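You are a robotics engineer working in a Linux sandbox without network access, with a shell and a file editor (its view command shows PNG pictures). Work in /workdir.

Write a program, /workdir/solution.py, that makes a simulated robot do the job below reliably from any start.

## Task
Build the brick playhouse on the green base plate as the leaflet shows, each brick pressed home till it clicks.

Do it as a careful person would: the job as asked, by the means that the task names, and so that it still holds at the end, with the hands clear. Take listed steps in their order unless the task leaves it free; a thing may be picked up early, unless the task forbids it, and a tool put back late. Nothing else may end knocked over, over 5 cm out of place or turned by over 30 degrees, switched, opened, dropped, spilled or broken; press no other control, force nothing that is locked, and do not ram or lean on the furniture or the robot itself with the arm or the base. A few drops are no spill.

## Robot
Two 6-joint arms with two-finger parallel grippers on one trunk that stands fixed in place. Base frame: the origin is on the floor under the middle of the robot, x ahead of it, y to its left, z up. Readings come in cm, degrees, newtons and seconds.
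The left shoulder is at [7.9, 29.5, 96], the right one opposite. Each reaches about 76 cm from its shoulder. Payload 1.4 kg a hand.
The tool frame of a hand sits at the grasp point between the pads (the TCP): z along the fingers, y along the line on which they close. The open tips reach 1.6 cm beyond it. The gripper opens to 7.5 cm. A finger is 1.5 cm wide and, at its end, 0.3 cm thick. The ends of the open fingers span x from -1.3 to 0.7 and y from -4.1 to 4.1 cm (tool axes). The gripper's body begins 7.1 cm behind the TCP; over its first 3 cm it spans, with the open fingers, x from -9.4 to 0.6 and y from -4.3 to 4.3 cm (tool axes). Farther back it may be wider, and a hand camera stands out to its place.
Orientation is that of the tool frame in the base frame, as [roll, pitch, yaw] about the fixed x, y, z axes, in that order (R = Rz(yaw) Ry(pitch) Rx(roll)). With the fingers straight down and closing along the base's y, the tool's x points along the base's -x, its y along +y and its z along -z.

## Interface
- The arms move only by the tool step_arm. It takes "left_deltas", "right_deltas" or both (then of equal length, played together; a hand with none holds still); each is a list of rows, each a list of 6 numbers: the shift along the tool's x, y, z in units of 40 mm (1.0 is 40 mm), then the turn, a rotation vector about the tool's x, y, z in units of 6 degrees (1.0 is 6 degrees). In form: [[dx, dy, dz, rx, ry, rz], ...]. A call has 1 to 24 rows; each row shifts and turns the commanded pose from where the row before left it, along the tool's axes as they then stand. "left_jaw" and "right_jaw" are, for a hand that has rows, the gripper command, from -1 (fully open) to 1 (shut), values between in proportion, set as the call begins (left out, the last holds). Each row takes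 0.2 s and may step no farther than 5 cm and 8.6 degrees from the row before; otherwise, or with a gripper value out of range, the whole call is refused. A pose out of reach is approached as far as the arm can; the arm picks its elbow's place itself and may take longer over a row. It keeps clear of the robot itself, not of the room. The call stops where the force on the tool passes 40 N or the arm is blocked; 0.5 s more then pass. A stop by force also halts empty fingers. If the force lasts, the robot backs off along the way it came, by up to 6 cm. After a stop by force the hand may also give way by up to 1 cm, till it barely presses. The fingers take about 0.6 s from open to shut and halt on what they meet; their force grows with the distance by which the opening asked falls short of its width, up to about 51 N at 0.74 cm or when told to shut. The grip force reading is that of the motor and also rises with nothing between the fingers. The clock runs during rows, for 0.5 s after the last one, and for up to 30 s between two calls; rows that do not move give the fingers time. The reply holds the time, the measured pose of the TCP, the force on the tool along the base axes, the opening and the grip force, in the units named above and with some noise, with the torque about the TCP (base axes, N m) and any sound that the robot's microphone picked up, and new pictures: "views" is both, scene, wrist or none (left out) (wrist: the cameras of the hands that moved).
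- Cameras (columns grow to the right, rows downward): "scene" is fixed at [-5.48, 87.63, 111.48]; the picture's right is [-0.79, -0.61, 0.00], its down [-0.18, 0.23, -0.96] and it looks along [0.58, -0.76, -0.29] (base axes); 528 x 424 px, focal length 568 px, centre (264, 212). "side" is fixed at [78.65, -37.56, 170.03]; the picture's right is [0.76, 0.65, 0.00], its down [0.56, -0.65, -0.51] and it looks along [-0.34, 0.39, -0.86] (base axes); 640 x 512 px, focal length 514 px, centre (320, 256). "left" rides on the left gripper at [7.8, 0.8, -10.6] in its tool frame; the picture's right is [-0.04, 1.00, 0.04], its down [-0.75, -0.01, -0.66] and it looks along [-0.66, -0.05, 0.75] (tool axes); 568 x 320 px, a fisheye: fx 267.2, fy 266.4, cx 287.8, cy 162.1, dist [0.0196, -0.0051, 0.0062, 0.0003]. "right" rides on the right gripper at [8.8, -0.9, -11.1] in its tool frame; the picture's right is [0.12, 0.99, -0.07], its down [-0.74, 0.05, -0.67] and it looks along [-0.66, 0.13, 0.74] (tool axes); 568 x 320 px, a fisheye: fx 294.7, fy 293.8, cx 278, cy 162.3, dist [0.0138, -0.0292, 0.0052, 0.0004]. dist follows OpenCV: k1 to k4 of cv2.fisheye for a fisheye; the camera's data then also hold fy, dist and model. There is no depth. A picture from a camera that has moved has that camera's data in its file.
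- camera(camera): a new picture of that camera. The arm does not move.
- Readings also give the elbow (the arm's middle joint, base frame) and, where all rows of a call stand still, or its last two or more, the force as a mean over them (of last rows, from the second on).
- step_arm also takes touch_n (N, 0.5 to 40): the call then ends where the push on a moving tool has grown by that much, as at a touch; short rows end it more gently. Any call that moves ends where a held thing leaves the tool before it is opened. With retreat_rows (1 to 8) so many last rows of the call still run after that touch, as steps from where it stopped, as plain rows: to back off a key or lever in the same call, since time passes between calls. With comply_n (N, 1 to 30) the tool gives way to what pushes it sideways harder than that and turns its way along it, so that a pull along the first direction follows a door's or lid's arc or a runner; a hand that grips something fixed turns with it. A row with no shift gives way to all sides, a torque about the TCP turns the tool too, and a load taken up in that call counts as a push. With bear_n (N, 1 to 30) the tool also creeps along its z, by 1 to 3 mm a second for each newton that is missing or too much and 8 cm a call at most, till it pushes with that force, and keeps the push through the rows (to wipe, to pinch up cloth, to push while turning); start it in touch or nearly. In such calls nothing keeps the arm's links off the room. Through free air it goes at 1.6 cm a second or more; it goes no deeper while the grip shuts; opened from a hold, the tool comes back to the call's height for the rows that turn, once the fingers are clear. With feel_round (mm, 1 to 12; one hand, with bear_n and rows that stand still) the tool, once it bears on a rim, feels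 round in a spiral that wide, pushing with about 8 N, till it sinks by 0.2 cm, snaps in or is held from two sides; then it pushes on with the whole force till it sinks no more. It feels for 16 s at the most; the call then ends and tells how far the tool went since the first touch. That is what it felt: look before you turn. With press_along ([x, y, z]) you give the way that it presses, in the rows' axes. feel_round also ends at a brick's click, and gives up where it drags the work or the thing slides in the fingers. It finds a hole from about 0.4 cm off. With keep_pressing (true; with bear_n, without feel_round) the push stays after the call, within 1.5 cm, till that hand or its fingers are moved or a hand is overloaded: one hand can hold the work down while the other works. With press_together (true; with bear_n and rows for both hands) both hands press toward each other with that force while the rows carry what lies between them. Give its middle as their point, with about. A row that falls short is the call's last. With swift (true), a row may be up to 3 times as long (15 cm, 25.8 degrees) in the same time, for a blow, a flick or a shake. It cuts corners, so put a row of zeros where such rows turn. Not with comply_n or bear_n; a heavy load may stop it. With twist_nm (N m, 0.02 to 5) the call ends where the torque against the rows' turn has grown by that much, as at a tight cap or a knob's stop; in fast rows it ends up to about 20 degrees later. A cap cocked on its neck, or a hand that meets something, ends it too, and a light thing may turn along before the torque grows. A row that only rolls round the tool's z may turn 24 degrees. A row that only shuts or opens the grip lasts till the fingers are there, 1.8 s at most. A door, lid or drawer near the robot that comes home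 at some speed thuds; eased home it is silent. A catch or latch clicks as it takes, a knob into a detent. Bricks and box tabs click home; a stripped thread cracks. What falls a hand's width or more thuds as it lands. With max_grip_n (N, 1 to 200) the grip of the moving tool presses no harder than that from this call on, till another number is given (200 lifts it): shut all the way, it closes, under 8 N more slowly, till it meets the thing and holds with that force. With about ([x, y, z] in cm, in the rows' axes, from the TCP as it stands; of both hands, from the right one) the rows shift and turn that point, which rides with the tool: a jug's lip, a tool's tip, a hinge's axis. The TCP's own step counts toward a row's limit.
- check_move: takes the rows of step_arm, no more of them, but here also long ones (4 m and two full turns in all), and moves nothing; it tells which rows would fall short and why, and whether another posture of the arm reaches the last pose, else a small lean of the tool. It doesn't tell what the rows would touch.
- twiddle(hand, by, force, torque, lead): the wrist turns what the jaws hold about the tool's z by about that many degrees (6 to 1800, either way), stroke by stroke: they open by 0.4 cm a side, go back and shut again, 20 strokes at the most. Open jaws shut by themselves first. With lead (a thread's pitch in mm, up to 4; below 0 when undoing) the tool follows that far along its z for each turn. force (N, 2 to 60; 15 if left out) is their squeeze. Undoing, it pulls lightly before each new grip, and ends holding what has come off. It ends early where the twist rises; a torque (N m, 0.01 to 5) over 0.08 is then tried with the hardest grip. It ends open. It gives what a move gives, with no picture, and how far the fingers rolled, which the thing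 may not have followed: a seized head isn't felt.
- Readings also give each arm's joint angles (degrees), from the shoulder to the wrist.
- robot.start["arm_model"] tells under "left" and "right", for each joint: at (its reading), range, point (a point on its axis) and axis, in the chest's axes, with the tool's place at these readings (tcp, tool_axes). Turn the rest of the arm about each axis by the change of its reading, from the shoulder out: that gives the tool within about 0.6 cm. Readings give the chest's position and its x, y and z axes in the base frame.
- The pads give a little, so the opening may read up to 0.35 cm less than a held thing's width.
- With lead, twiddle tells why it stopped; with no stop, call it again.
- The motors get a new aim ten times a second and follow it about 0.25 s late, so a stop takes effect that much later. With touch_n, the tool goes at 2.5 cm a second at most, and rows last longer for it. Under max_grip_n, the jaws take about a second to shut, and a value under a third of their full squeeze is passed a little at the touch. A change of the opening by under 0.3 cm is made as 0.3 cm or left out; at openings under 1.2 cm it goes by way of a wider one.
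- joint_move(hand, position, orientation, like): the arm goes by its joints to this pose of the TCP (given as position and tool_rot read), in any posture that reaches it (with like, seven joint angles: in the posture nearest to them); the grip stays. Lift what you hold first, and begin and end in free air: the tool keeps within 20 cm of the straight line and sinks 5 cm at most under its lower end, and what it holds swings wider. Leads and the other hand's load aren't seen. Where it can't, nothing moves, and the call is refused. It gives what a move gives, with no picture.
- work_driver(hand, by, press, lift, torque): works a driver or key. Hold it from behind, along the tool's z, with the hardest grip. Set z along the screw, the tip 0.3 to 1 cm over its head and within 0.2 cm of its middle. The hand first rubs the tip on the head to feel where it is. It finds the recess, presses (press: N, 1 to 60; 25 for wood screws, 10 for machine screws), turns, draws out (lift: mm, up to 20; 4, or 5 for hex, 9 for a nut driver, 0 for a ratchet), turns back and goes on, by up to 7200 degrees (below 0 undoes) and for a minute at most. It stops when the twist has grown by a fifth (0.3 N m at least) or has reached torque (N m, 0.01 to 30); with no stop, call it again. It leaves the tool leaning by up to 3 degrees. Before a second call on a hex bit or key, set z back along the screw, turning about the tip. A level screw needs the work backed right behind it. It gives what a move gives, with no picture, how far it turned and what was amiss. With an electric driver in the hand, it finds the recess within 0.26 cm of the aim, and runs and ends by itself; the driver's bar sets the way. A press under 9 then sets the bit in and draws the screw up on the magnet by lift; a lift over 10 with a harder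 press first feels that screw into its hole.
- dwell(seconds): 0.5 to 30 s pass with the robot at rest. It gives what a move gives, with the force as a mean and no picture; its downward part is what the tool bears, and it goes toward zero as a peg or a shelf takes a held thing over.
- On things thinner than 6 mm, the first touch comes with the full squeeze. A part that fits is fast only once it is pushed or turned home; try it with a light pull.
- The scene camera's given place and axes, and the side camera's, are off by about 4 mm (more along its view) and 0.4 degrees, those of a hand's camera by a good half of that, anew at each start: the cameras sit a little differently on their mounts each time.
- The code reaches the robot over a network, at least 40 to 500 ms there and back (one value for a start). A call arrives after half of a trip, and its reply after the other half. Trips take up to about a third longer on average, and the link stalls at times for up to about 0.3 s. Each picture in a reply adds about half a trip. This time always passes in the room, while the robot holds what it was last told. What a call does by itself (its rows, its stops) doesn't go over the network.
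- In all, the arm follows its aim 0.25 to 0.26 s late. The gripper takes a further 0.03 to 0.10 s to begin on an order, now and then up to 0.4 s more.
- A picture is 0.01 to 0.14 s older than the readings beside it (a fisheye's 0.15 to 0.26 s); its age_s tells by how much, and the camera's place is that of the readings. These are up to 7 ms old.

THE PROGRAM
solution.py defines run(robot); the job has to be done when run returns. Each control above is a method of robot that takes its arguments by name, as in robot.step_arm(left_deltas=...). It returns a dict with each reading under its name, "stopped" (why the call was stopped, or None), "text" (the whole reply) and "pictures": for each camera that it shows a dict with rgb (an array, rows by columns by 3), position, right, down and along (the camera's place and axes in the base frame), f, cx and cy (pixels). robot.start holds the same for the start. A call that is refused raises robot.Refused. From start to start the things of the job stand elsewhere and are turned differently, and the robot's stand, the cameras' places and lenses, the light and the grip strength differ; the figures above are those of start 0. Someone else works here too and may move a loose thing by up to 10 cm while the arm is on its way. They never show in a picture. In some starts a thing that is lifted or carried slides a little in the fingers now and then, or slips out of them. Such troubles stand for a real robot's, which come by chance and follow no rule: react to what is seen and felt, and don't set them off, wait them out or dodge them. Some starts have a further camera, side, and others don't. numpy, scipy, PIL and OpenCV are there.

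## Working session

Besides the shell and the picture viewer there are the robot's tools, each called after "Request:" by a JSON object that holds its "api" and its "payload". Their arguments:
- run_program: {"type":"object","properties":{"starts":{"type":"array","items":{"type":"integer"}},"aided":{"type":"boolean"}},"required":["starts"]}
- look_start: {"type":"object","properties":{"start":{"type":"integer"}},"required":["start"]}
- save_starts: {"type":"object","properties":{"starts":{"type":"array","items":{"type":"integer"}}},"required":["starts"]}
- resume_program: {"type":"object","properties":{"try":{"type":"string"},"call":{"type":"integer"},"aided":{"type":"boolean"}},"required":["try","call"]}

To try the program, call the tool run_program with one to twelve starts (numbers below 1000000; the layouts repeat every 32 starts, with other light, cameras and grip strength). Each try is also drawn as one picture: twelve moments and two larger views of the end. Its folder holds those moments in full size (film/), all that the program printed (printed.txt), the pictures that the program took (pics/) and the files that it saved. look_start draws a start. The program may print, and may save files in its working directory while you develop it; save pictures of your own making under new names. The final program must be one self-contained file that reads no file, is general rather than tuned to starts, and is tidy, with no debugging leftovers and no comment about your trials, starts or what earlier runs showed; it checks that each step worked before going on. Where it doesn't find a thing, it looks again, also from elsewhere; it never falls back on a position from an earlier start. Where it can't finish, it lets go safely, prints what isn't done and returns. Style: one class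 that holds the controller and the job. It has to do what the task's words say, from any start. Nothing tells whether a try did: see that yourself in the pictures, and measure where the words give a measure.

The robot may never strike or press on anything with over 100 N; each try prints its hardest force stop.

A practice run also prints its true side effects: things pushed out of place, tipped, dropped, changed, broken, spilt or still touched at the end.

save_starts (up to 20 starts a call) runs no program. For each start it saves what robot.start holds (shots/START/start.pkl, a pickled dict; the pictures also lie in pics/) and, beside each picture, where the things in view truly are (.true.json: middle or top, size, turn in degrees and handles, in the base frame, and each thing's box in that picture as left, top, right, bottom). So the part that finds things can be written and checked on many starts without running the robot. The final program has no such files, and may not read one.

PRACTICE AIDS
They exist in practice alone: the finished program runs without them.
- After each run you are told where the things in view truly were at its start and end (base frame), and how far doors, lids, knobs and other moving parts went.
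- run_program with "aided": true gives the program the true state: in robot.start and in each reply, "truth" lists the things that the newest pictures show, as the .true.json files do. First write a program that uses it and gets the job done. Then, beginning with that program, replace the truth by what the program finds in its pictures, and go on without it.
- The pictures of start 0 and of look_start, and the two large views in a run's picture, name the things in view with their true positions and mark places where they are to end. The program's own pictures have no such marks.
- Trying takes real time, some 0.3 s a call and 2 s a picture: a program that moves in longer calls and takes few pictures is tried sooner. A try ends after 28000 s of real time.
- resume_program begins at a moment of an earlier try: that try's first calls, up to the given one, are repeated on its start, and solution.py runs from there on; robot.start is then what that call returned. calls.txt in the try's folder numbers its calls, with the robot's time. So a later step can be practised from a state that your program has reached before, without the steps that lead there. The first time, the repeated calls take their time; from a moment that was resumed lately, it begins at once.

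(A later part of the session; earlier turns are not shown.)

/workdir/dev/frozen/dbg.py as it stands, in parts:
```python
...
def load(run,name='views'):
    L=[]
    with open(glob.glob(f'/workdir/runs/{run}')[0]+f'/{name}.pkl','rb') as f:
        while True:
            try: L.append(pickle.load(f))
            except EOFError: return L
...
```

```bash
cd /workdir/dev; cat dbg.py; cat > /tmp/t1.py <<'E'
import sys; sys.path.insert(0,'/workdir/dev')
from dbg import *
import glob,os
for d in sorted(glob.glob('/workdir/runs/02[2-6]*')):
    r=os.path.basename(d)
    try: T=open(d+'/log.txt').read(); C={c['n']:c for c in load(r,'calls')}
    except Exception as e: continue
    for blk in re.split(r'(?m)^(?=\[\d+\|\d+\] ===)',T)[1:]:
        m=re.match(r'\[(\d+)\|(\d+)\] === (\d+)',blk)
        for e in re.finditer(r'\[(\d+)\|\d+\] +engaged True',blk):
            n=int(e[1])
            for k in range(n,n+4):
                c=C.get(k)
                if c and c['k'].get('gap'):
                    g=c['reply'][c['hand']+'_finger_gap']
                    if m[3]=='3' or g<c['k']['gap']-0.08:
                        print(r,m[3],'cmd %.2f got %.2f'%(c['k']['gap'],g),'F',c['reply'][c['hand']+'_gripper_force'],'before',C[k-1]['reply'][c['hand']+'_finger_gap'],re.findall(r'miss \[.*?\]',blk)[-1], blk.count('seat ['))
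                    break
E
python /tmp/t1.py
```

```text
import sys,pickle,glob,json,time; sys.path.insert(0,'/workdir/dev')
from sol import *
import sol
np.set_printoptions(precision=2, suppress=True, linewidth=190)
NAMES={'green base plate':PLATE,'yellow two-by-three brick':YELLOW_2X3,'yellow one-by-two brick':YELLOW_1X2,'grey two-by-two building tile':TILE,'blue one-by-two brick':BLUE_1X2,'yellow one-by-six brick':YELLOW_1X6,'red round brick':ROUND,'white one-by-two window frame':WINDOW,'white three-by-six building plate':CEILING,'orange two-by-three sloped brick':SLOPE}
def rd(r,h):
    T=shift(r[h+'_position']); T[:3,:3]=Rotation.from_euler('xyz',r[h+'_tool_rot'],degrees=True).as_matrix(); return T
def cam(c):
    T=shift(c['position']); T[:3,:3]=np.array([c['right'],c['down'],c['along']]).T; return T
def tpart(t):
    k=NAMES[t['name']]
    return Record(kind=k,pose=shift(*t['centre'][:2],t['foot_top_z'][0])@turn(Z,t['yaw']+(90 if k is YELLOW_2X3 else 0)),t=t)
def draw(view,parts,z=3,blockers=(),crop=None,label=True,mask=True):
    im=cv2.resize(view.lens['rgb'][...,::-1],None,fx=z,fy=z,interpolation=cv2.INTER_CUBIC)
    if mask:
        m=cv2.resize(view.open.view(np.uint8),None,fx=z,fy=z,interpolation=cv2.INTER_NEAREST)
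        cv2.drawContours(im,cv2.findContours(m,cv2.RETR_LIST,cv2.CHAIN_APPROX_SIMPLE)[0],-1,(255,128,0),1)
    for p in parts:
        P,_,o,S=visible_features(view,p,[q for q in (*parts,*blockers) if q is not p])
        for u in project(view,np.vstack([P,S])): cv2.circle(im,tuple(np.rint(((u+.5)*z-.5)*8).astype(int)),6 if z>1.6 else 2,(255,0,255),-1,cv2.LINE_AA,3)
        if label and len(P):
            u=project(view,P); cv2.putText(im,p.kind.name.split()[1][:4]+(' %d'%(100*p.score) if hasattr(p,'score') else ''),(int(u[:,0].min()*z),int(u[:,1].max()*z+11)),0,.4,(0,255,0),1)
    if crop is not None:
        x,y,w,h=[int(c*z) for c in crop]; im=cv2.copyMakeBorder(im,h,h,w,w,0); im=im[y+h:y+2*h,x+w:x+2*w]
        if im.shape[:2]!=(h,w): im=np.zeros((h,w,3),'u1')
    return np.ascontiguousarray(im)
def sheet(ims,cols,name='a'):
    ims=list(ims)
    while len(ims)%cols: ims.append(ims[0]*0)
    cv2.imwrite(f'/workdir/v/{name}.png',np.vstack([np.hstack(ims[i:i+cols]) for i in range(0,len(ims),cols)]))
def tag(im,s): return cv2.putText(im,str(s),(3,14),0,.45,(255,255,0),1)
def load(run,name='views'):
    L=[]
    with open(glob.glob(f'/workdir/runs/{run}')[0]+f'/{name}.pkl','rb') as f:
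        while True:
            try: L.append(pickle.load(f))
            except EOFError: return L
def vw(l,st=None):
    st=st or l['before']; h=l['hand']; r=l['reply']; c=r['pictures'][h]; e=l.get('errors',st['errors'])[h]; m=st['mount'][h]
    T=true_pose(h,cam(c)@inv(m),e); v=make_view(c,T,m@nudge(e[7:13]),r[h+'_finger_gap']); v.hand=h; v.tool=T; v.i=l['i']; return v
BY={k.name:k for k in KINDS+[PLATE]}
def fat(P): return [Record(**dict(p,kind=BY[p['kind']])) for p in P]
def around(v,p,parts,z=3,w=90,**k):
    u=project(v,p); return draw(v,parts,z,crop=(u[0]-w/2,u[1]-w/2,w,w),**k)
def builder(run,call):
    import wrap
    n=run.split('start')[1]; d=glob.glob(f'/workdir/runs/{run}')[0]
    C=[c for c in load(run,'calls') if c['n']<=call]
    b=wrap.make(sol)(Record(start=pickle.load(open('/workdir/shots/0/start.pkl','rb')),n=0)); b.restore(f'{d}/state{call}.pkl'); b.reply=dict(C[-1]['reply'],pictures={}); return b
024_start101 3 cmd 3.40 got 3.34 F 0.1 before 3.04 miss [-0.04  0.05 -0.11] 2
024_start102 3 cmd 3.40 got 3.35 F 0.0 before 3.06 miss [ 0.01 -0.01  0.1 ] 2
024_start110 3 cmd 3.40 got 3.35 F 0.1 before 3.06 miss [-0.1   0.02 -0.1 ] 3
024_start113 3 cmd 3.40 got 3.36 F 0.0 before 3.05 miss [ 0.03  0.02 -0.04] 2
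024_start115 3 cmd 3.40 got 3.39 F 0.1 before 3.08 miss [ 0.17 -0.02 -0.09] 2
024_start119 3 cmd 3.40 got 3.38 F 0.1 before 3.07 miss [ 0.   -0.17  0.18] 2
024_start125 3 cmd 3.40 got 3.38 F 0.1 before 3.07 miss [ 0.04 -0.05  0.01] 2
024_start99 3 cmd 3.40 got 3.38 F 0.0 before 3.08 miss [ 0.1  -0.06 -0.34] 3
025_start128 3 cmd 3.40 got 3.36 F 0.1 before 3.07 miss [ 0.16  0.11 -0.23] 2
025_start129 3 cmd 3.40 got 3.36 F 0.0 before 3.07 miss [-0.22 -0.03  0.32] 3
025_start130 3 cmd 3.40 got 3.36 F 0.0 before 3.06 miss [-0.01  0.01  0.02] 2
025_start132 3 cmd 3.40 got 3.35 F 0.1 before 3.04 miss [0.   0.01 0.02] 7
025_start135 3 cmd 3.40 got 3.36 F 0.1 before 3.07 miss [0.11 0.02 0.11] 5
025_start135 3 cmd 3.40 got 3.36 F 0.1 before 3.07 miss [0.11 0.02 0.11] 5
025_start136 3 cmd 3.40 got 3.36 F 0.0 before 3.04 miss [ 0.09 -0.02  0.26] 2
025_start145 3 cmd 3.40 got 3.38 F 0.0 before 3.08 miss [ 0.08  0.08 -0.02] 3
025_start146 3 cmd 3.40 got 3.37 F 0.2 before 3.08 miss [ 0.05 -0.04 -0.06] 2
025_start147 3 cmd 3.40 got 3.37 F 0.1 before 3.03 miss [ 0.08 -0.02  0.12] 5
025_start150 3 cmd 3.40 got 3.36 F 0.2 before 3.04 miss [0.01 0.02 0.12] 4
025_start154 3 cmd 3.40 got 3.30 F 0.0 before 3.08 miss [-0.14 -0.01  0.11] 7
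025_start156 3 cmd 3.40 got 3.34 F 0.0 before 3.06 miss [-0.04 -0.03 -0.01] 2
026_start170 3 cmd 3.40 got 3.28 F 0.0 before 3.08 miss [-0.09 -0.02  0.05] 2
026_start170 5 cmd 2.30 got 1.77 F 0.0 before 1.48 miss [-0.01  0.05 -0.19] 2
026_start171 3 cmd 3.40 got 3.29 F 0.0 before 3.08 miss [-0.02 -0.11  0.27] 7
026_start173 3 cmd 3.40 got 3.36 F 0.0 before 3.08 miss [-0.01  0.02  0.  ] 2
026_start175 3 cmd 3.40 got 3.36 F 0.1 before 3.07 miss [ 0.02 -0.01  0.02] 4
026_start176 3 cmd 4.80 got 4.76 F 0.1 before 3.07 miss [-0.09 -0.02  0.07] 2
026_start180 3 cmd 3.40 got 3.38 F 0.0 before 3.07 miss [-0.04  0.05 -0.17] 4
026_start185 3 cmd 3.40 got 3.36 F 0.1 before 3.07 miss [ 0.14  0.   -0.23] 2
026_start187 3 cmd 3.40 got 3.38 F 0.0 before 3.06 miss [ 0.15  0.03 -0.17] 2
026_start190 3 cmd 3.40 got 3.25 F 0.1 before 3.06 miss [-0.02  0.01 -0.16] 10
026_start191 3 cmd 3.40 got 3.37 F 0.1 before 3.08 miss [-0.15  0.13  0.06] 4
```

```bash
cd /workdir; ./lg 026_start170 | sed -n '/=== 5/,$p' | cut -c1-200 | head -70
```

```text
[170|49] === 5 blue 1x2 brick t 384.8 cpu 27 min 9.7
[170|49] pick blue 1x2 brick [30.66 23.63 74.96] lean 0 sc .78
[174|50] grip left sc .84 slant 0 miss [-.01 .05 -.19] {'left': -.19, 'right': .05}
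[179|52] seat [-.24 .22 2.61] aside [-.2 .31] rot [-.3 -. -.4] Fz .3
[183|53] seat [.04 .05 .15] aside [-.03 -.01] rot [-.4 . .3] Fz 2.9
[185|53] engaged True ['click'] slant 0
[189|54] HOME ['click'] 0
[189|54] === 6 red round brick t 429.6 cpu 30 min 11.2
[189|54] pick red round brick [ 35.32 -36.2 75.46] lean 0 sc .87
[197|55] grip right sc .87 slant 0 miss [-.09 .04 . ] {'left': -.19, 'right': .05}
[200|56] put down [36.63 -9.72 74.31] lean 0 tip 0
[207|57] pick red round brick [36.63 -9.72 75.27] lean 0 sc .80
step 4: the red round brick is not where it was; trying again
[215|59] pick red round brick [ 36.28 -10.04 75.43] lean 0 sc .74
step 4: the red round brick is not where it was; trying again
[223|61] pick red round brick [ 36.25 -10.13 75.26] lean 0 sc .83
step 4: the red round brick is not where it was; trying again
[231|63] pick red round brick [ 36.3 -10. 75.46] lean 0 sc .72
step 4: the red round brick is not where it was; trying again
[239|65] pick red round brick [ 36.27 -10.01 75.37] lean 0 sc .86
step 4: the red round brick is not where it was; trying again
[245|67] pick red round brick [ 36.41 -10. 75.15] lean 0 sc .85
step 4: the red round brick is not where it was; trying again
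[253|69] pick red round brick [36.4 -9.87 75.39] lean 0 sc .83
step 4: the red round brick is not where it was; trying again
[261|71] pick red round brick [ 36.28 -10.01 75.48] lean 0 sc .80
[264|72] heard thud, thud, thud, thud
[268|72] grip right sc .86 slant 0 miss [.03 .08 .07] {'left': -.19, 'right': .05}
[271|73] put down [35.14 -9.8 74.31] lean 0 tip 0
[277|74] pick red round brick [35.14 -9.8 75.27] lean 0 sc .80
[285|75] grip left sc .90 slant 0 miss [ .02 .06 -.16] {'left': -.19, 'right': .05}
step 4: the base plate is not where it was; trying again
Giving up, as the base plate is not to be seen. Not pressed home: red round brick (step 4), yellow 1x6 brick (step 4), yellow 1x6 brick (step 5), white window (step 5), white window (step 5), white 3x
[323|87] === 6 getting the hands clear t 836.6 cpu 69 min 21.1
[323|87] put down [41.67 38.6 74.31] lean 0 tip 0
[331|88] END built 6 t 856.6 cpu 70 MB 434
```

View /workdir/runs/026_start170/film.png

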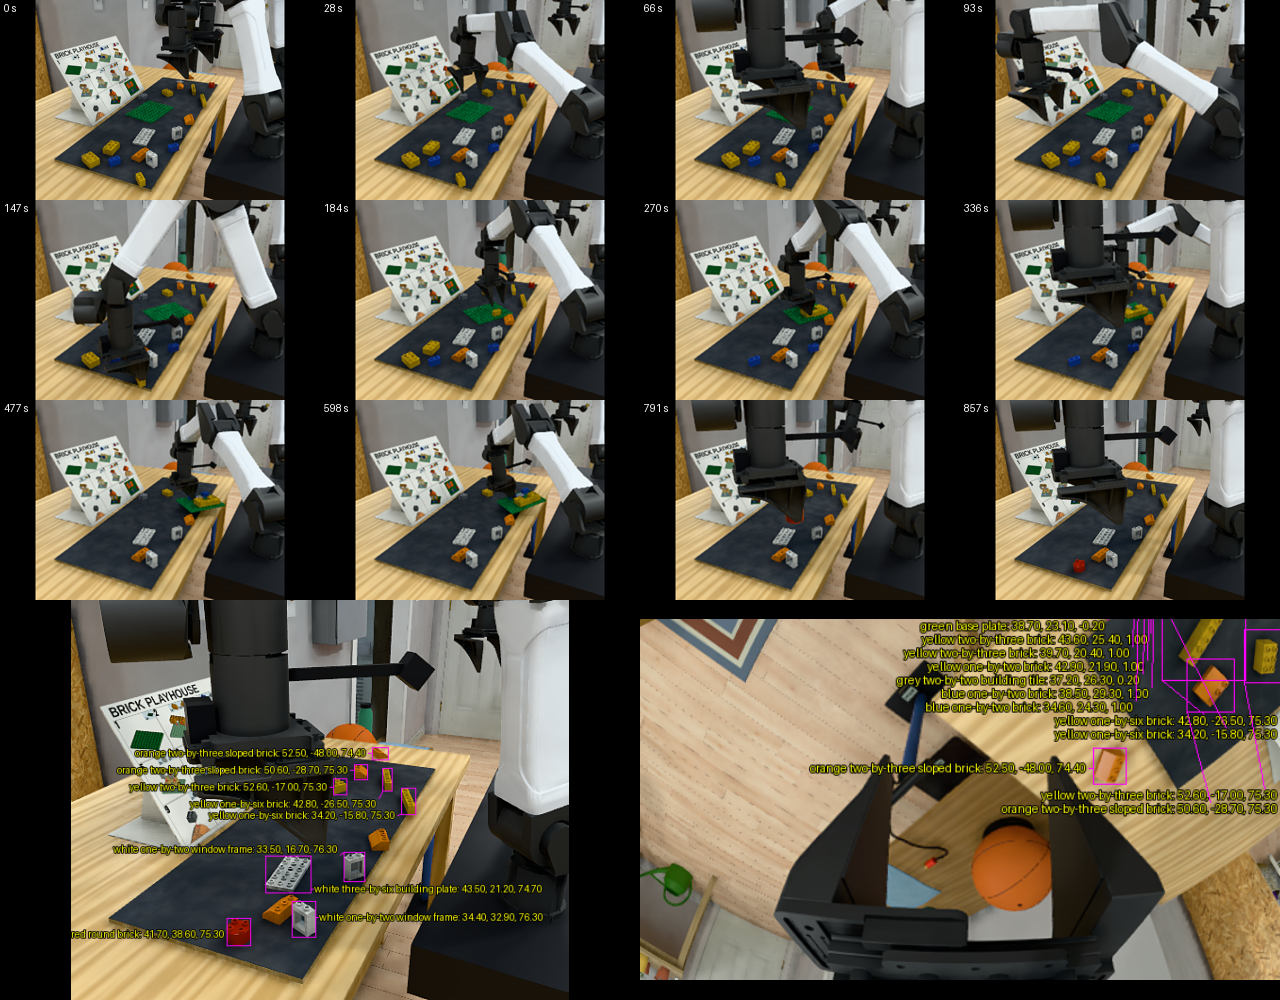

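```bash
cd /workdir; cd dev; ./pv 026_start170:53,56,57,58 z=1.1 after; cat src/e_bricks.py
```

```text
# ---------------------------------------------------------------- finding loose bricks

def palette_of(views, mat):
    """How the mat and the table look to one camera."""
    places = apply(mat.pose, grid(np.arange(-mat.half[0] - 5, mat.half[0]),
                                  np.arange(-mat.half[1] - 8, mat.half[1] + 8), [0]))
    beyond = off_mat(mat, places)
    on, off = (np.median(np.vstack([
        sample(np.dstack([view.tint, view.light]), project(view, own))[in_sight(view, own, [])] for view in views]),
        axis=0) for own in (places[beyond < -1.5], places[beyond > 2]))
    wood = off[:3] / on[:3]
    return Record(tint=on[:3], light=on[3], wood=(wood[0] - wood[2]) / wood.sum())


def colours_in(view, palette):
    """For each colour of brick, how much each pixel speaks for it (1) or against it (-1)."""
    tint = view.tint / palette.tint
    red, green, blue = np.moveaxis(tint / tint.sum(axis=2, keepdims=True), 2, 0)
    warmth, green, light = red - blue, green - 1 / 3, np.log(view.light / palette.light)
    warm = (warmth - max(0.37, palette.wood + 0.1)) / 0.05
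    signs = {'yellow': [warm, (green + 0.005) / 0.015],
             'orange': [warm, (0.02 - green) / 0.015, (green + 0.11) / 0.02],
             'red': [(warmth - 0.25) / 0.05, (-0.085 - green) / 0.03],
             'blue': [(-0.14 - warmth) / 0.05, (0.07 - green) / 0.03],
             'grey': [(min(0.15, 0.035 + palette.wood / 2) - warmth) / 0.02, (warmth + 0.06) / 0.02,
                      (0.03 - np.abs(green)) / 0.01, (light - 0.27) / 0.1]}
    colours = {colour: np.clip(np.min(terms, axis=0), -1, 1).astype(np.float32) for colour, terms in signs.items()}
    unclaimed = np.max(list(colours.values()), axis=0) <= 0
    for colour, evidence in colours.items():
        evidence[ndimage.binary_fill_holes(evidence > 0) & (unclaimed if colour == 'grey' else evidence <= 0)] = 0.5
    return colours


def detail_at(view, points):
    """How well things at these points show: in pixels to the cm, and less where seen at a slant."""
    return pixels_per_cm(view, points) * np.clip(1.25 * unit(view.pose[:3, 3] - points)[..., 2], 0, 1)


def supports(mat, house, eye, point, radius):
    """What a part of that radius, seen in line with a point, may lie on: surfaces, and if they are surely level."""
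    floor = shift(*point[:2], mat.pose[2, 3])
    beyond = float(off_mat(mat, point))
    found = [floor] * (beyond < 1) + [up(-MAT_THICKNESS) @ floor] * (beyond > 0)
    level = not -1 < beyond < radius + 0.5
    if not level:
        downhill = unit(off_mat(mat, point + 0.1 * np.eye(3)) - beyond)
        found += [up(-0.4) @ floor @ turn(np.cross(Z, downhill), angle) for angle in (14, 28)]
    for part in house[::-1]:
        top = middle_of(part)[2] + part.kind.size[2] / 2 + STUD_HEIGHT
        over = eye + (point - eye) * (top + 0.7 - eye[2]) / (point[2] - eye[2])
        beside = float(outside(part.kind.body, apply(inv(part.pose), over[None] - (0.8 + STUD_HEIGHT) * Z))[0])
        if beside < radius:
            return found * (beside > 0) + [up(top - floor[2, 3]) @ floor, up(FLAT + STUD_HEIGHT) @ floor], False
    return found, level


def judge(view, part, result, evidence):
    """How well a fitted part explains the picture: about 0.8 where it is right."""
    inside = silhouette(view, part).view(np.uint8)
    width = 2 * int(0.2 * pixels_per_cm(view, middle_of(part))) + 7
    around = cv2.dilate(inside, np.ones((width, width))) > cv2.dilate(inside, np.ones((5, 5)))
    own = evidence[inside > 0]
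    filled, spilt = (own > 0).sum() / ((own != 0).sum() + 1), (evidence[around] > 0).sum() / (around.sum() + 1)
    studs = (result.studs.sum() + 0.3) / (len(result.studs) + 0.5)
    share = 0.4 if len(part.kind.studs) else 1
    edges = (result.outline.sum() + share * result.inner.sum()) / (len(result.outline) + share * len(result.inner) + 1)
    return 0.6 * edges + 0.22 * filled - 0.3 * spilt + 0.25 * studs


def fitted(view, kind, pose, axes, spread, evidence, blockers, rounds=2):
    """A part fitted from a pose that is in doubt by spread along and about the axes, with its score."""
    starts, found = [(pose, evidence, 0.45)], []
    if not len(kind.studs):
        # The sides of a tile may look like the mat, which makes its top pass for the whole of it.
        to_eye = unit(view.pose[:3, 3] - pose[:3, 3])
        starts += [(shift(step * to_eye * (1, 1, 0)) @ pose, None, 0.2) for step in (0, 0.3, 0.6)]
    for start, cue, reach in starts:
        part, moved = Record(kind=kind, pose=start), np.zeros(6)
        for window in (reach, 0.2)[:rounds]:
            result = fit(view, [part], shift(middle_of(part) - axes[:3, 3]) @ axes, spread, blockers, window, cue)
            if result is None:
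                break
            part.pose, moved = result.motion @ part.pose, moved + result.step
        else:
            part.score = judge(view, part, result, evidence) - 0.004 * norm(moved[2:5] / spread[2:5]) ** 2
            found.append(part)
    return max(found, key=lambda part: part.score, default=None)


def refine(view, kind, pose, level, evidence, blockers, rounds=1):
    """The loose part of a kind that fits the picture near a pose, or None."""
    spread = (0.7, 0.7, 0.25, 0.8, 0.8, 12) if level else (0.7, 0.7, 0.4, 10, 10, 12)
    part = fitted(view, kind, pose, np.eye(4), spread, evidence, blockers, rounds if level else 2)
    if part:
        part.level, part.score = level, part.score - 0.04 * round(lean(part.pose) / 100)
        part.seen = in_sight(view, apply(part.pose, kind.edges[:, 0]), blockers, 0).mean()
        part.detail = detail_at(view, middle_of(part)) * part.seen ** 2
    return part


def between_pads(kind, pose):
    """A part's pose in the tool frame once the pads have turned it square to themselves and centred it."""
    closing = pose[1, :3]
    face = np.eye(3)[np.abs(closing).argmax()] * closing
    if kind.shape == 'round' and not face[2]:
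        face = closing * (1, 1, 0)
    axis, middle = np.cross(pose[:3, :3] @ unit(face), Y), apply(pose, kind.hull.middle[None])[0]
    return shift(middle * (1, 0, 1)) @ turn(unit(axis), np.degrees(np.arcsin(norm(axis)))) @ shift(-middle) @ pose


def evidence_for(view, palette, kind, others):
    """Which pixels speak for a kind's colour and which against it, leaving out other parts of that colour."""
    evidence = colours_in(view, palette)[kind.colour] * view.open
    for part in others:
        if part.kind.colour == kind.colour:
            evidence[silhouette(view, part) & (evidence > 0)] = 0
    return evidence


def fit_held(view, held, palette, house):
    """The held part as a picture shows it: where it was, unless another place between the pads is clearly better."""
    view = Record(**{**vars(view), 'open': past_hand(view, held.width + 0.7)})
    evidence = evidence_for(view, palette, held.kind, house[1:])
    wobble = 1.5 if held.kind is WINDOW and held.width < 2 else 0.05     # a fingertip may sink into the opening
    spin = 8 if held.kind is ROUND else wobble

    def fit_from(pose, doubt, handicap):
        part = fitted(view, held.kind, view.tool @ pose, view.tool, (doubt, 0.2, doubt, wobble, 12 * doubt ** 1.5, spin),
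                      evidence, house[1:], 1 + (doubt > 0.2)) or Record(score=0, pose=view.tool @ pose)
        return Record(score=part.score - handicap, pose=inv(view.tool) @ part.pose)

    found = [fit_from(held.pose, held.doubt, 0), fit_from(held.pose, 0.5, 0.025)]
    if max(part.score for part in found) < held.score - 0.05:
        found += [fit_from(shift(x, 0, z + 1) @ turn(Y, pitch) @ up(-1) @ held.pose, 0.5, 0.11)
                  for x, z, pitch in grid((-0.7, 0, 0.7), (-0.3, 0.4), (-16, 0, 16))]
    return max(found, key=lambda part: part.score)


def identify(view, pixel, evidence, kinds, mat, house, blockers):
    """The part that best explains a patch of colour round a pixel, or None."""
    point, found = on_level(view, pixel, mat.pose[2, 3] + 0.7), []
    for downs in (slice(0, 1), slice(1, None)):
        guesses = []
        for kind in kinds:
            (surfaces, level), own = supports(mat, house, view.pose[:3, 3], point, kind.body.radius), []
            for surface, down in itertools.product(surfaces, kind.downs[downs]):
                if abs(down[2]) == 1 or lean(surface) < 1:
                    yaws = np.arange(0, 360 / (kind.symmetry if abs(down[2]) == 1 else 1), 36 / kind.body.radius)
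                    poses = surface @ turn(Z, yaws) @ resting(kind, down)
                    middle = apply(poses[0], kind.body.middle[None])[0]
                    poses = shift(on_level(view, pixel, middle[2]) - middle) @ poses
                    poses, gains = slide_onto(view, evidence[kind.colour], kind, poses, 0.85 * kind.body.radius)
                    other = np.argmax(poses[:, :3, :3].reshape(-1, 9) @ poses[0, :3, :3].ravel() < 2.7)
                    own += [Record(gain=gains[n], kind=kind, pose=poses[n], level=level) for n in {0, other}]
            guesses += sorted(own, key=lambda guess: -guess.gain)[:4]
        for guess in guesses:
            if guess.gain > max(0.55 * max(guess.gain for guess in guesses), 1.2):
                found.append(refine(view, guess.kind, guess.pose, guess.level, evidence[guess.kind.colour], blockers))
        found = [part for part in found if part]
        if any(part.score > 0.78 for part in found):
            break
    for part in sorted(found, key=lambda part: -part.score)[:3 * all(part.score < 0.72 for part in found)]:
        found += filter(None, [refine(view, part.kind, part.pose, False, evidence[part.kind.colour], blockers)])
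    return max(found, key=lambda part: part.score, default=None)


def find_bricks(view, palette, mat, house, carried, known, kinds):
    """The loose parts as they are after this picture: the known ones checked, and new ones added."""
    colours, kept, unsure = colours_in(view, palette), [], []
    places = on_level(view, np.moveaxis(np.indices(view.light.shape)[::-1], 0, -1), mat.pose[2, 3] + 0.7)
    scales, ahead = pixels_per_cm(view, places), (places - mat.pose[:3, 3]) @ mat.pose[:3, 0]
    wanted = (off_mat(mat, places) < 16) & (np.abs(ahead) < mat.half[0] + 6) & (detail_at(view, places) > 6.5)
    wanted &= off_leaflet(mat, places) > 1
    free = view.open & (off_leaflet(mat, places) > -0.5)

    def claim(part):
        free[cv2.dilate(silhouette(view, part).view(np.uint8), np.ones((3, 3))) > 0] = False

    def admit(part, least):
        if part and part.score > least:
            claim(part)
            rivals = [other for other in kept if part_clearance([other], middle_of(part)) < 0.3]
            apart = part_clearance(fixed[1:], middle_of(part)) > 0.2
            if apart and part.seen > 0.5 and all(part.score > rival.score for rival in rivals):
                kept[:] = [other for other in kept if not any(other is rival for rival in rivals)] + [part]

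    fixed = house + carried
    for part in fixed[1:]:
        claim(part)
    for old in sorted(known, key=lambda part: -pixels_per_cm(view, middle_of(part))):
        seen = in_sight(view, apply(old.pose, old.kind.edges[:, 0]), fixed + kept, 0).mean()
        detail = detail_at(view, middle_of(old)) * seen ** 2
        if seen > 0.6 and detail > min(0.8 * old.detail, 10):
            new = refine(view, old.kind, old.pose, old.level, colours[old.kind.colour] * free, fixed + kept, 2)
            if not new or new.score < (0.76 if detail < 1.4 * old.detail else 0.86):
                unsure.append(new)
                continue
            old = new
        kept.append(old)
        claim(old)
    for colour in sorted({kind.colour for kind in kinds}, reverse=True):
        tried = np.zeros_like(free)
        for _ in range(8):
            mask = cv2.morphologyEx(((colours[colour] > 0) & free).view(np.uint8), cv2.MORPH_CLOSE, np.ones((3, 3)))
            depth = cv2.distanceTransform(mask, cv2.DIST_L2, 3) / scales * (wanted & ~tried)
            _, deepest, _, pixel = cv2.minMaxLoc(depth)
            if deepest < 0.5:
                break
            family = ('yellow', 'orange') if colour in ('yellow', 'orange') else (colour,)
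            part = identify(view, pixel, {name: colours[name] * free for name in family},
                            [kind for kind in kinds if kind.colour in family], mat, house, fixed + kept)
            tried |= norm(places - places[pixel[::-1]]) < 2.5
            admit(part, 0.5)
    for part in unsure:
        admit(part, 0.62)
    return kept
```

View /workdir/v/a.png

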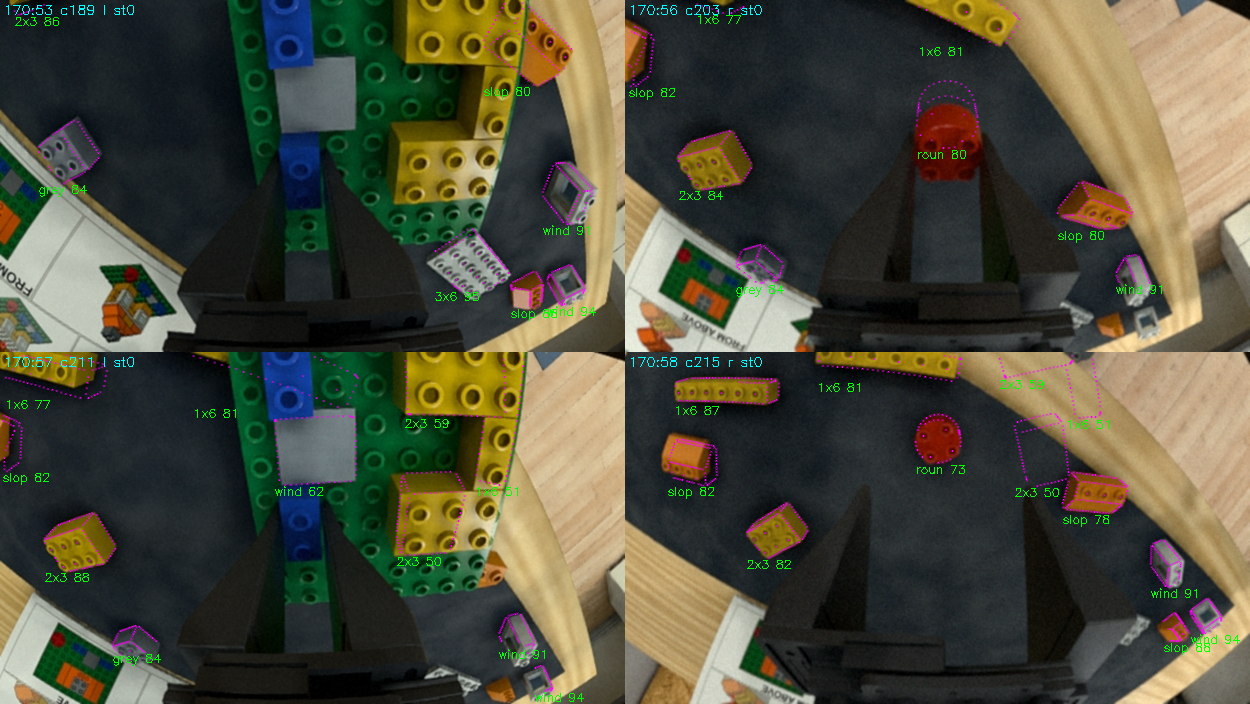

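```bash
cd /workdir; ./lg 026_start169 | cut -c1-200 | head -50; ./lg 026_start191 | cut -c1-200 | head -16; cat dev/wrap.py
```

```text
[0|0] === 0 making room t .0 cpu 0 min .0
[2|0] === 0 looking round t 9.0 cpu 0 min .1
[36|16] survey {} [.8 .8 .8 .8] mat [16. 41.5]
[36|16] === 0 step 1 t 85.2 cpu 9 min 1.5
[36|16] site [53.92 6.78] -89 -> [43.5 -. ] 53 [45.89 46.06 3.57] 1
[36|16] pick orange slope [35.08 1.78 75.41] lean 0 sc .81
[42|17] grip left sc .89 slant 1 miss [-.02 .11 -.22] {'left': -.05}
[45|18] put down [35. 9.5 74.36] lean 0 tip 0
step 1: the base plate has been moved; trying again
[53|20] site [51.94 4.97] -1 -> [43.5 -. ] 53 [34.77 43.77 3.76] 0
step 1: the base plate has not come along; trying again
[65|22] site [51.66 5.03] -1 -> [43.5 -. ] 53 [34.25 42.6 3.82] 0
[77|24] slid [51.64 6.62] -1
step 1: the base plate has not come along; trying again
[88|26] site [51.54 6.64] -1 -> [43.5 -. ] 53 [34.24 41.43 3.82] 0
step 1: the base plate has not come along; trying again
[100|28] site [51.4 6.64] 0 -> [43.5 -. ] 53 [34.02 41.14 3.85] 0
step 1: the base plate has been moved; trying again
[102|29] site [54.22 4.78] 0 -> [43.5 -. ] 53 [40.01 52.24 3.86] 0
step 1: the base plate has been moved; trying again
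[104|30] site [51.49 7.98] 0 -> [43.5 -. ] 53 [31.22 37.69 3.89] 0
step 1: the base plate has been moved; trying again
[106|31] site [54.3 6.76] 0 -> [43.5 -. ] 53 [40.55 52.96 3.89] 0
step 1: the base plate has been moved; trying again
[108|32] site [51.6 8.01] 0 -> [43.5 -. ] 53 [32.45 38.42 3.85] 0
step 1: the base plate has not come along; trying again
[119|34] site [51.29 8.59] 0 -> [43.5 -. ] 53 [28.94 36.39 3.85] 0
step 1: the base plate has been moved; trying again
EXC KeyboardInterrupt()
[121|35] END built 0 t 227.5 cpu 24 MB 462
[0|0] === 0 making room t .0 cpu 0 min .0
[2|0] === 0 looking round t 9.8 cpu 0 min .1
[36|16] survey {} [.75 .77 .8 .81] mat [15.97 41.83]
[36|16] === 0 step 1 t 92.3 cpu 11 min 1.4
[36|16] site [49.84 -4.14] -88 -> [42.37 -.59] 67 [48.44 34.03 4.45] 1
[36|16] pick red round brick [35.17 -5.15 75.36] lean 0 sc .87
[46|17] grip left sc .87 slant 0 miss [ .09 -.02 -.13] {'left': -.06}
[49|18] put down [35.45 18.71 74.73] lean 0 tip 0
step 1: the base plate has been moved; trying again
[58|20] site [54.3 -5.14] -87 -> [42.37 -.59] 67 [359.11 205.54 4.53] 0
[75|22] slid [43.77 -1.42] -112
[75|22] === 0 yellow 1x2 brick t 173.9 cpu 15 min 3.4
[75|22] pick yellow 1x2 brick [31.28 -8.07 75.81] lean 0 sc .88
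[81|23] grip right sc .89 slant 0 miss [-.03 -.1 .1 ] {'left': -.06, 'right': .08}
[86|25] seat [-.16 .04 2.68] aside [ .01 -. ] rot [ .1 -.4 -.6] Fz .7
[88|26] seat [ .1 -.04 .12] aside [-.08 -. ] rot [-.1 -.2 .2] Fz 3.3
"""dev wrapper: logs every picture and call"""
import sys,pickle,time,os,traceback,copy
import numpy as np, cv2
cv2.setNumThreads(1)
np.set_printoptions(precision=2, suppress=True, linewidth=190)
def slim(parts): return [dict({k:v for k,v in vars(p).items() if k!='kind'},kind=p.kind.name) for p in parts]
T0=time.time(); MAXT=9
def make(sol):
    class Dev(sol.Builder):
        n=0; pics=0
        def play(s,hand,aims,**k):
            r=super().play(hand,aims,**k)
            with open('calls.pkl','ab') as f: pickle.dump(dict(n=s.robot.n,hand=hand,aim=s.aim[hand],aims=np.array(aims),reading=s.reading(hand),ok=r,k=k,reply={a:b for a,b in s.reply.items() if a not in('pictures','truth')}),f)
            if s.reply.get('heard'): s.P('     heard',s.reply['heard'])
            if not r: print('   !! stopped',s.reply['stopped'],sol.re.findall('.*out of reach.*',s.reply['text']) if not s.reply['stopped'] else '')
            return r
        def camera_reading(s,h): return super().camera_reading(h) if h in s.reply.get('pictures',{}) else np.eye(4)
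        def state(s): return dict(errors=s.errors,plate=s.plate,mat=s.mat,built=len(s.built+s.unpressed),loose=slim(s.loose),held=s.held and slim([s.held])[0],mount=s.mount,palette=s.palette,aim=s.aim,parked=s.parked)
        def picture(s,hand,*a):
            st=copy.deepcopy(s.state())
            v=super().picture(hand,*a)
            with open('views.pkl','ab') as f: pickle.dump(dict(i=s.pics,call=s.robot.n,hand=hand,reply=s.reply,before=st,plate=s.plate,errors=s.errors,studs=v.plate_studs),f)
            v.i=s.pics; s.pics+=1
            return v
        def P(s,*a): print('[%d|%d]'%(s.robot.n,s.pics),*a,flush=True)
        def tr(s,kind,p):
            from dbg import NAMES
            T=[t for t in s.reply.get('truth',[]) if NAMES[t['name']].name==kind.name and np.linalg.norm(np.array(t['centre'])-p)<3]
            return T[0] if T else None
        def pick_up(s,part,onward):
            s.P('pick',part.kind.name,sol.middle_of(part),'lean %d sc %.2f'%(sol.lean(part.pose),part.score)); super().pick_up(part,onward)
        def lower(s,hand,part,goal):
            super().lower(hand,part,goal); s.P('  grip',hand,'sc %.2f slant %d'%(part.score,180-sol.lean(goal)),'miss',(s.tool(hand)-goal)[:3,3],{k:round(float(v),2) for k,v in s.longer.items()})
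        def check_grip(s,view):
            p=s.held.pose; super().check_grip(view); d=sol.step_of(sol.inv(sol.shift(p[:3,3]))@s.held.pose@sol.inv(p)@sol.shift(p[:3,3]))
            s.P('  held sc %.2f'%s.held.score,d,'gap',s.gap(s.held.hand))
        def sight_seat(s,sp,**k):
            g=super().sight_seat(sp,**k); h=s.held.hand; T=s.tool(h); ax=sol.unit(T[:3,1]*(1,1,0))
            s.P('  seat',g.miss,'aside',np.array([np.cross(ax,-sol.Z),ax])@g.aside,'rot',sol.step_of(sol.inv(g.goal)@T)[3:].round(1),'Fz',s.reply[h+'_wrist_force'][2]); return g
        def put_down(s,stop): s.P('  put down',stop.pose[:3,3],'lean %d tip %d'%(sol.lean(stop.pose),sol.norm(sol.step_of(stop.tip)[3:]))); super().put_down(stop)
        def approach(s,place,w): s.save(); return super().approach(place,w)
        def land(s,*a): r=super().land(*a); s.P('  engaged',r,s.sounds,'slant %d'%(180-sol.lean(s.tool(s.held.hand)))); return r
        def off_seat(s,*a): r=super().off_seat(*a); s.P('  off %.2f'%r[1],r[0] and (r[0].pose-a[0].pose@a[0].plate@a[1].pose)[:3,3],s.attempt.hand,'slant %d'%(180-sol.lean(s.attempt.pose))); return r
        def press_home(s,place):
            r=super().press_home(place)
            if r: s.P('  HOME',s.sounds,s.presses)
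            return r
        def persist(s,name,step,*a):
            s.P('===',len(s.built),a[0].kind.name if a else name,'t',s.reply['time'],'cpu %d'%time.process_time(),'min %.1f'%((time.time()-T0)/60)); s.troubles=0
            s.save()
            try: super().persist(name,step,*a)
            except LookupError: traceback.print_exc(file=open('tb.txt','w')); raise
        def recover(s):
            s.troubles+=1
            if s.troubles>MAXT or os.path.exists('/workdir/dev/STOP'): raise KeyboardInterrupt
            super().recover()
        def choose_site(s):
            p=super().choose_site(); s.P('site',s.plate[:2,3],'%d ->'%sol.heading(s.plate[:3,0]),p[:2,3],'%d'%sol.heading(p[:3,0]),s.site_costs(np.array([s.plate,s.plate@sol.turn(sol.Z,180),p])),s.slides_to(p[None])[1].sum()); return p
        def slide_plate(s,way): super().slide_plate(way); s.P('slid',s.plate[:2,3],'%d'%sol.heading(s.plate[:3,0]))
        def dump(s): return {k:v for k,v in vars(s).items() if k not in('robot','reply','yaws','loose','built','held','keep_free','unpressed')}|dict(loose=slim(s.loose),built=len(s.built),held=s.held and slim([s.held])[0])
        def save(s): pickle.dump(s.dump(),open('state%d.pkl'%s.robot.n,'wb'))
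        def restore(s,f):
            d=pickle.load(open(f,'rb')); BY={k.name:k for k in sol.KINDS}; vars(s).update(d)
            s.loose=[sol.Record(**dict(p,kind=BY[p['kind']])) for p in d['loose']]; s.built=sol.HOUSE[:d['built']]; s.held=d.get('held') and sol.Record(**dict(d['held'],kind=BY[d['held']['kind']])); s.robot.n=int(f.split('state')[-1][:-4])
        def survey(s):
            super().survey(); import collections
            c=collections.Counter(p.kind.name for p in s.loose); c.subtract(s.needed())
            s.P('survey',{k:v for k,v in c.items() if v},np.sort([p.score for p in s.loose])[:4],'mat',s.mat.half); pickle.dump(s.state(),open('state.pkl','wb')); return True
    return Dev
class Count:
    def __init__(s,robot): s.r=robot; s.n=0; s.start=robot.start; s.Refused=robot.Refused
    def __getattr__(s,name):
        def f(**k):
            s.n+=1; return getattr(s.r,name)(**k)
        return f
def main(sol,robot,job=None):
    out=sys.stdout; sys.stdout=open('log.txt','w',buffering=1)
    b=make(sol)(Count(robot))
    try:
        if robot.start['time']>0:
            b.restore(open('/workdir/dev/resume.txt').read().strip())
        if job: job(b)
        elif robot.start['time']>0:
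            if not b.built and b.site is None: b.persist('step 1',b.set_plate)
            for place in sol.HOUSE[len(b.built):]: b.persist('step',b.next_brick,place); b.built.append(b.unpressed.pop())
            b.withdraw()
        else: b.build()
    except BaseException: traceback.print_exc(file=open('tb.txt','w')); print('EXC',repr(sys.exc_info()[1]))
    b.P('END built',len(b.built),'t',b.reply['time'],'cpu %d'%time.process_time(),'MB',__import__('resource').getrusage(0).ru_maxrss//1000)
    sys.stdout=out; print('built',len(b.built))
```

```bash
cd /workdir/dev; cat pv; ./pv 026_start169:1,15,19,20,21,28 z=1.1 house; cat src/d_find.py
```

```text
#!/usr/bin/env python3
"""pv run:i,j,k ... [z=1] [raw]: pictures with the model as it was before"""
from dbg import *
ims=[]; z=[float(a[2:]) for a in sys.argv if a.startswith('z=')]; z=z[0] if z else .75; crop=[eval(a[2:]) for a in sys.argv if a.startswith('c=')]; crop=crop[0] if crop else None
for a in sys.argv[1:]:
    if ':' not in a: continue
    r,idx=a.split(':'); L=load(r)
    for i in eval('[%s]'%idx):
        l=L[i]; v=vw(l); st=L[i+1]['before'] if 'after' in sys.argv and i+1<len(L) else l['before']; P=[]
        if 'raw' not in sys.argv and l['plate'] is not None:
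            P=standing(l['plate'],HOUSE[:st['built']])*('house' in sys.argv)+fat(st['loose'])+([Record(kind=BY[st['held']['kind']],pose=v.tool@st['held']['pose'])] if st['held'] else [])
        ims.append(tag(draw(v,P,z,crop=crop,mask=False),f"{r.split('start')[1]}:{i} c{l['call']} {l['hand'][0]} st{l['studs']}"))
sheet(ims,min(len(ims),max(1,1300//ims[0].shape[1])))


# ---------------------------------------------------------------- finding the plate and the mat

def green_in(view):
    return view.tint[..., 1] - view.tint[..., ::2].max(axis=2) > 0.055


def dark_in(view):
    return (view.tint[..., 0] - view.tint[..., 2] < 0.05) & (view.light < 330)


def slide_onto(view, evidence, kind, poses, reach):
    """Slides each pose sideways to where its outline holds the most evidence; the best come first."""
    middles = apply(poses, kind.body.middle[None])[:, 0]
    cells_per_cm = min(4.5, 24 / kind.body.radius)
    centre, cell = project(view, middles[0]), pixels_per_cm(view, middles[0]) / cells_per_cm
    corners = apply(poses, kind.body.corners)
    outlines, upper = (project(view, corners) - centre) / cell, corners[..., 2] > corners[..., 2].min() + 0.3
    half, slide = int(np.abs(outlines).max()) + 2, int(reach * cells_per_cm)
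    steps = np.arange(-half - slide, half + slide + 1) * cell
    patch = sample(evidence, centre + np.stack(np.meshgrid(steps, steps), axis=-1))
    gains, offsets = [], []
    for outline, top in zip(outlines - 0.45 * unit(outlines) + half, upper):
        template = sum(fill(np.zeros((2 * half + 1,) * 2, np.float32), face) for face in (outline, outline[top])) / 2
        _, gain, _, at = cv2.minMaxLoc(cv2.matchTemplate(patch, template, cv2.TM_CCORR))
        gains.append(gain / cells_per_cm ** 2)
        offsets.append((np.array(at) - slide) * cell)
    moved = on_level(view, project(view, middles) + offsets, middles[:, 2:])
    order = np.argsort(gains)[::-1]
    return (shift(moved - middles) @ poses)[order], np.array(gains)[order]


def standing(pose, seats):
    """The plate at a pose, and the parts in their seats on it."""
    return [Record(kind=PLATE, pose=pose)] + [Record(kind=s.kind, pose=pose @ s.pose) for s in seats]


def fit_house(view, poses, seats, blockers, reaches):
    """The plate's pose near one of some guesses, and the number of studs, its own and its bricks', that bear it out."""
    found = [(0, poses[0], 0)]
    for pose in poses:
        for reach in reaches:
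            result = fit(view, standing(pose, seats), pose, (reach, reach, 0.3, 1, 1, 4 * reach), blockers, reach)
            pose = result.motion @ pose if result else pose
        if result and (result.studs > 0.25).sum() > 0.65 * len(result.studs):
            found.append((result.outline.sum() + 4 * result.studs.sum(), pose, (result.studs > 0.25).sum()))
    return max(found, key=lambda entry: entry[0])[1:]


def fit_plate(view, pose, seats, spread, blockers, reach):
    """Like fit_house, from a rough guess: the plate's green tells which of its studs is which."""
    evidence = (2 * green_in(view) - 1).astype(np.float32)
    lattice = grid((np.arange(14) - 6.5) * PITCH, (np.arange(12) - 5.5) * PITCH, [FLAT])
    slips = grid(range(-2, 3), range(-2, 3), [0])
    for _ in range(3):
        plate, *house = standing(pose, seats)
        result = fit(view, [plate], pose, spread, [*house, *blockers], reach, evidence)
        pose, reach = result.motion @ pose if result else pose, 0.45
        places = apply(pose, lattice)
        seen = sample(evidence, project(view, places)) * in_sight(view, places, [*standing(pose, seats)[1:], *blockers])
        cover = np.lib.stride_tricks.sliding_window_view(seen.reshape(14, 12), (10, 8)).sum(axis=(2, 3))
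        slip = slips[(cover.ravel() - 1.5 * norm(slips)).argmax()]
        if not slip.any() and norm((pose - plate.pose)[:3, 3]) < 0.4:
            found = fit_house(view, [pose], seats, blockers, [0.3])
            if found[1]:
                return found
        pose = pose @ shift(slip * PITCH)
    return pose, 0


def search_plate(view, level, yaw, seats, spread, blockers):
    """Like fit_plate, but anywhere in the picture; of the plate's two ways round, the one nearer to yaw."""
    green = green_in(view)
    known = view.open & ~paint(view, [apply(part.pose, part.kind.hull.corners) for part in blockers])
    evidence = (np.where(green, 1, np.where(dark_in(view), -1, -0.3)) * known).astype(np.float32)
    _, _, stats, centres = cv2.connectedComponentsWithStats((green & known).view(np.uint8))
    best = None, 0
    for blob in 1 + np.argsort(-stats[1:, cv2.CC_STAT_AREA])[:2]:
        place = on_level(view, centres[blob], level)
        if stats[blob, cv2.CC_STAT_AREA] > 500 and pixels_per_cm(view, place) > 3.5:
            for reach in (8, 2):
                poses = shift(place) @ turn(Z, yaw + np.arange(-90, 90, 4))
                poses, _ = slide_onto(view, evidence, PLATE, poses, reach)
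                place = poses[0, :3, 3]
            for pose in poses[:3]:
                best = max(best, fit_plate(view, pose, seats, spread, blockers, 1.5), key=lambda found: found[1])
                if best[1] >= 40:
                    return best
    return best


def mat_in(views, plate):
    """The dark rectangle that the plate lies on; its x points away from the robot."""
    cell = 0.5
    places = np.stack(np.meshgrid(np.arange(8, 100, cell), np.arange(-80, 80, cell), plate[2, 3]), axis=-1)[:, :, 0]
    votes = np.zeros(places.shape[:2])
    for view in views:
        evidence = ((2 * (dark_in(view) | green_in(view)) - 1) * view.open).astype(np.float32)
        scale = pixels_per_cm(view, places)
        votes += sample(evidence, project(view, places)) * scale ** 2 * (scale > 4)
    dark = ndimage.binary_opening(ndimage.binary_fill_holes(votes > 0), np.ones((7, 7)))
    labels, _ = ndimage.label(dark | (outside(PLATE.body, apply(inv(plate), places + 0.3 * Z)) < 0))
    own = labels == labels.flat[norm(places - plate[:3, 3]).argmin()]
    centre, size, angle = cv2.minAreaRect(places[own][:, :2].astype(np.float32))
    quarters = round(angle / 90)
    return Record(pose=shift(*centre, plate[2, 3]) @ turn(Z, angle - 90 * quarters), half=np.roll(size, quarters) / 2)


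def off_mat(mat, points):
    """How far points are beyond the mat's edge; below zero they are over it."""
    local = (points - mat.pose[:3, 3]) @ mat.pose[:3, :2]
    return np.maximum(np.abs(local[..., 0]) - mat.half[0], np.abs(local[..., 1]) - mat.half[1])


def off_leaflet(mat, points):
    """How far points are from where the leaflet may stand, leaning back behind the mat."""
    x, y, z = np.moveaxis((points - mat.pose[:3, 3]) @ mat.pose[:3, :3], -1, 0)
    angle = np.radians(LEAFLET_LEAN)
    return np.maximum((mat.half[0] + 0.8 - x) * np.cos(angle) + z * np.sin(angle), np.abs(y) - 0.9 * mat.half[1])
```

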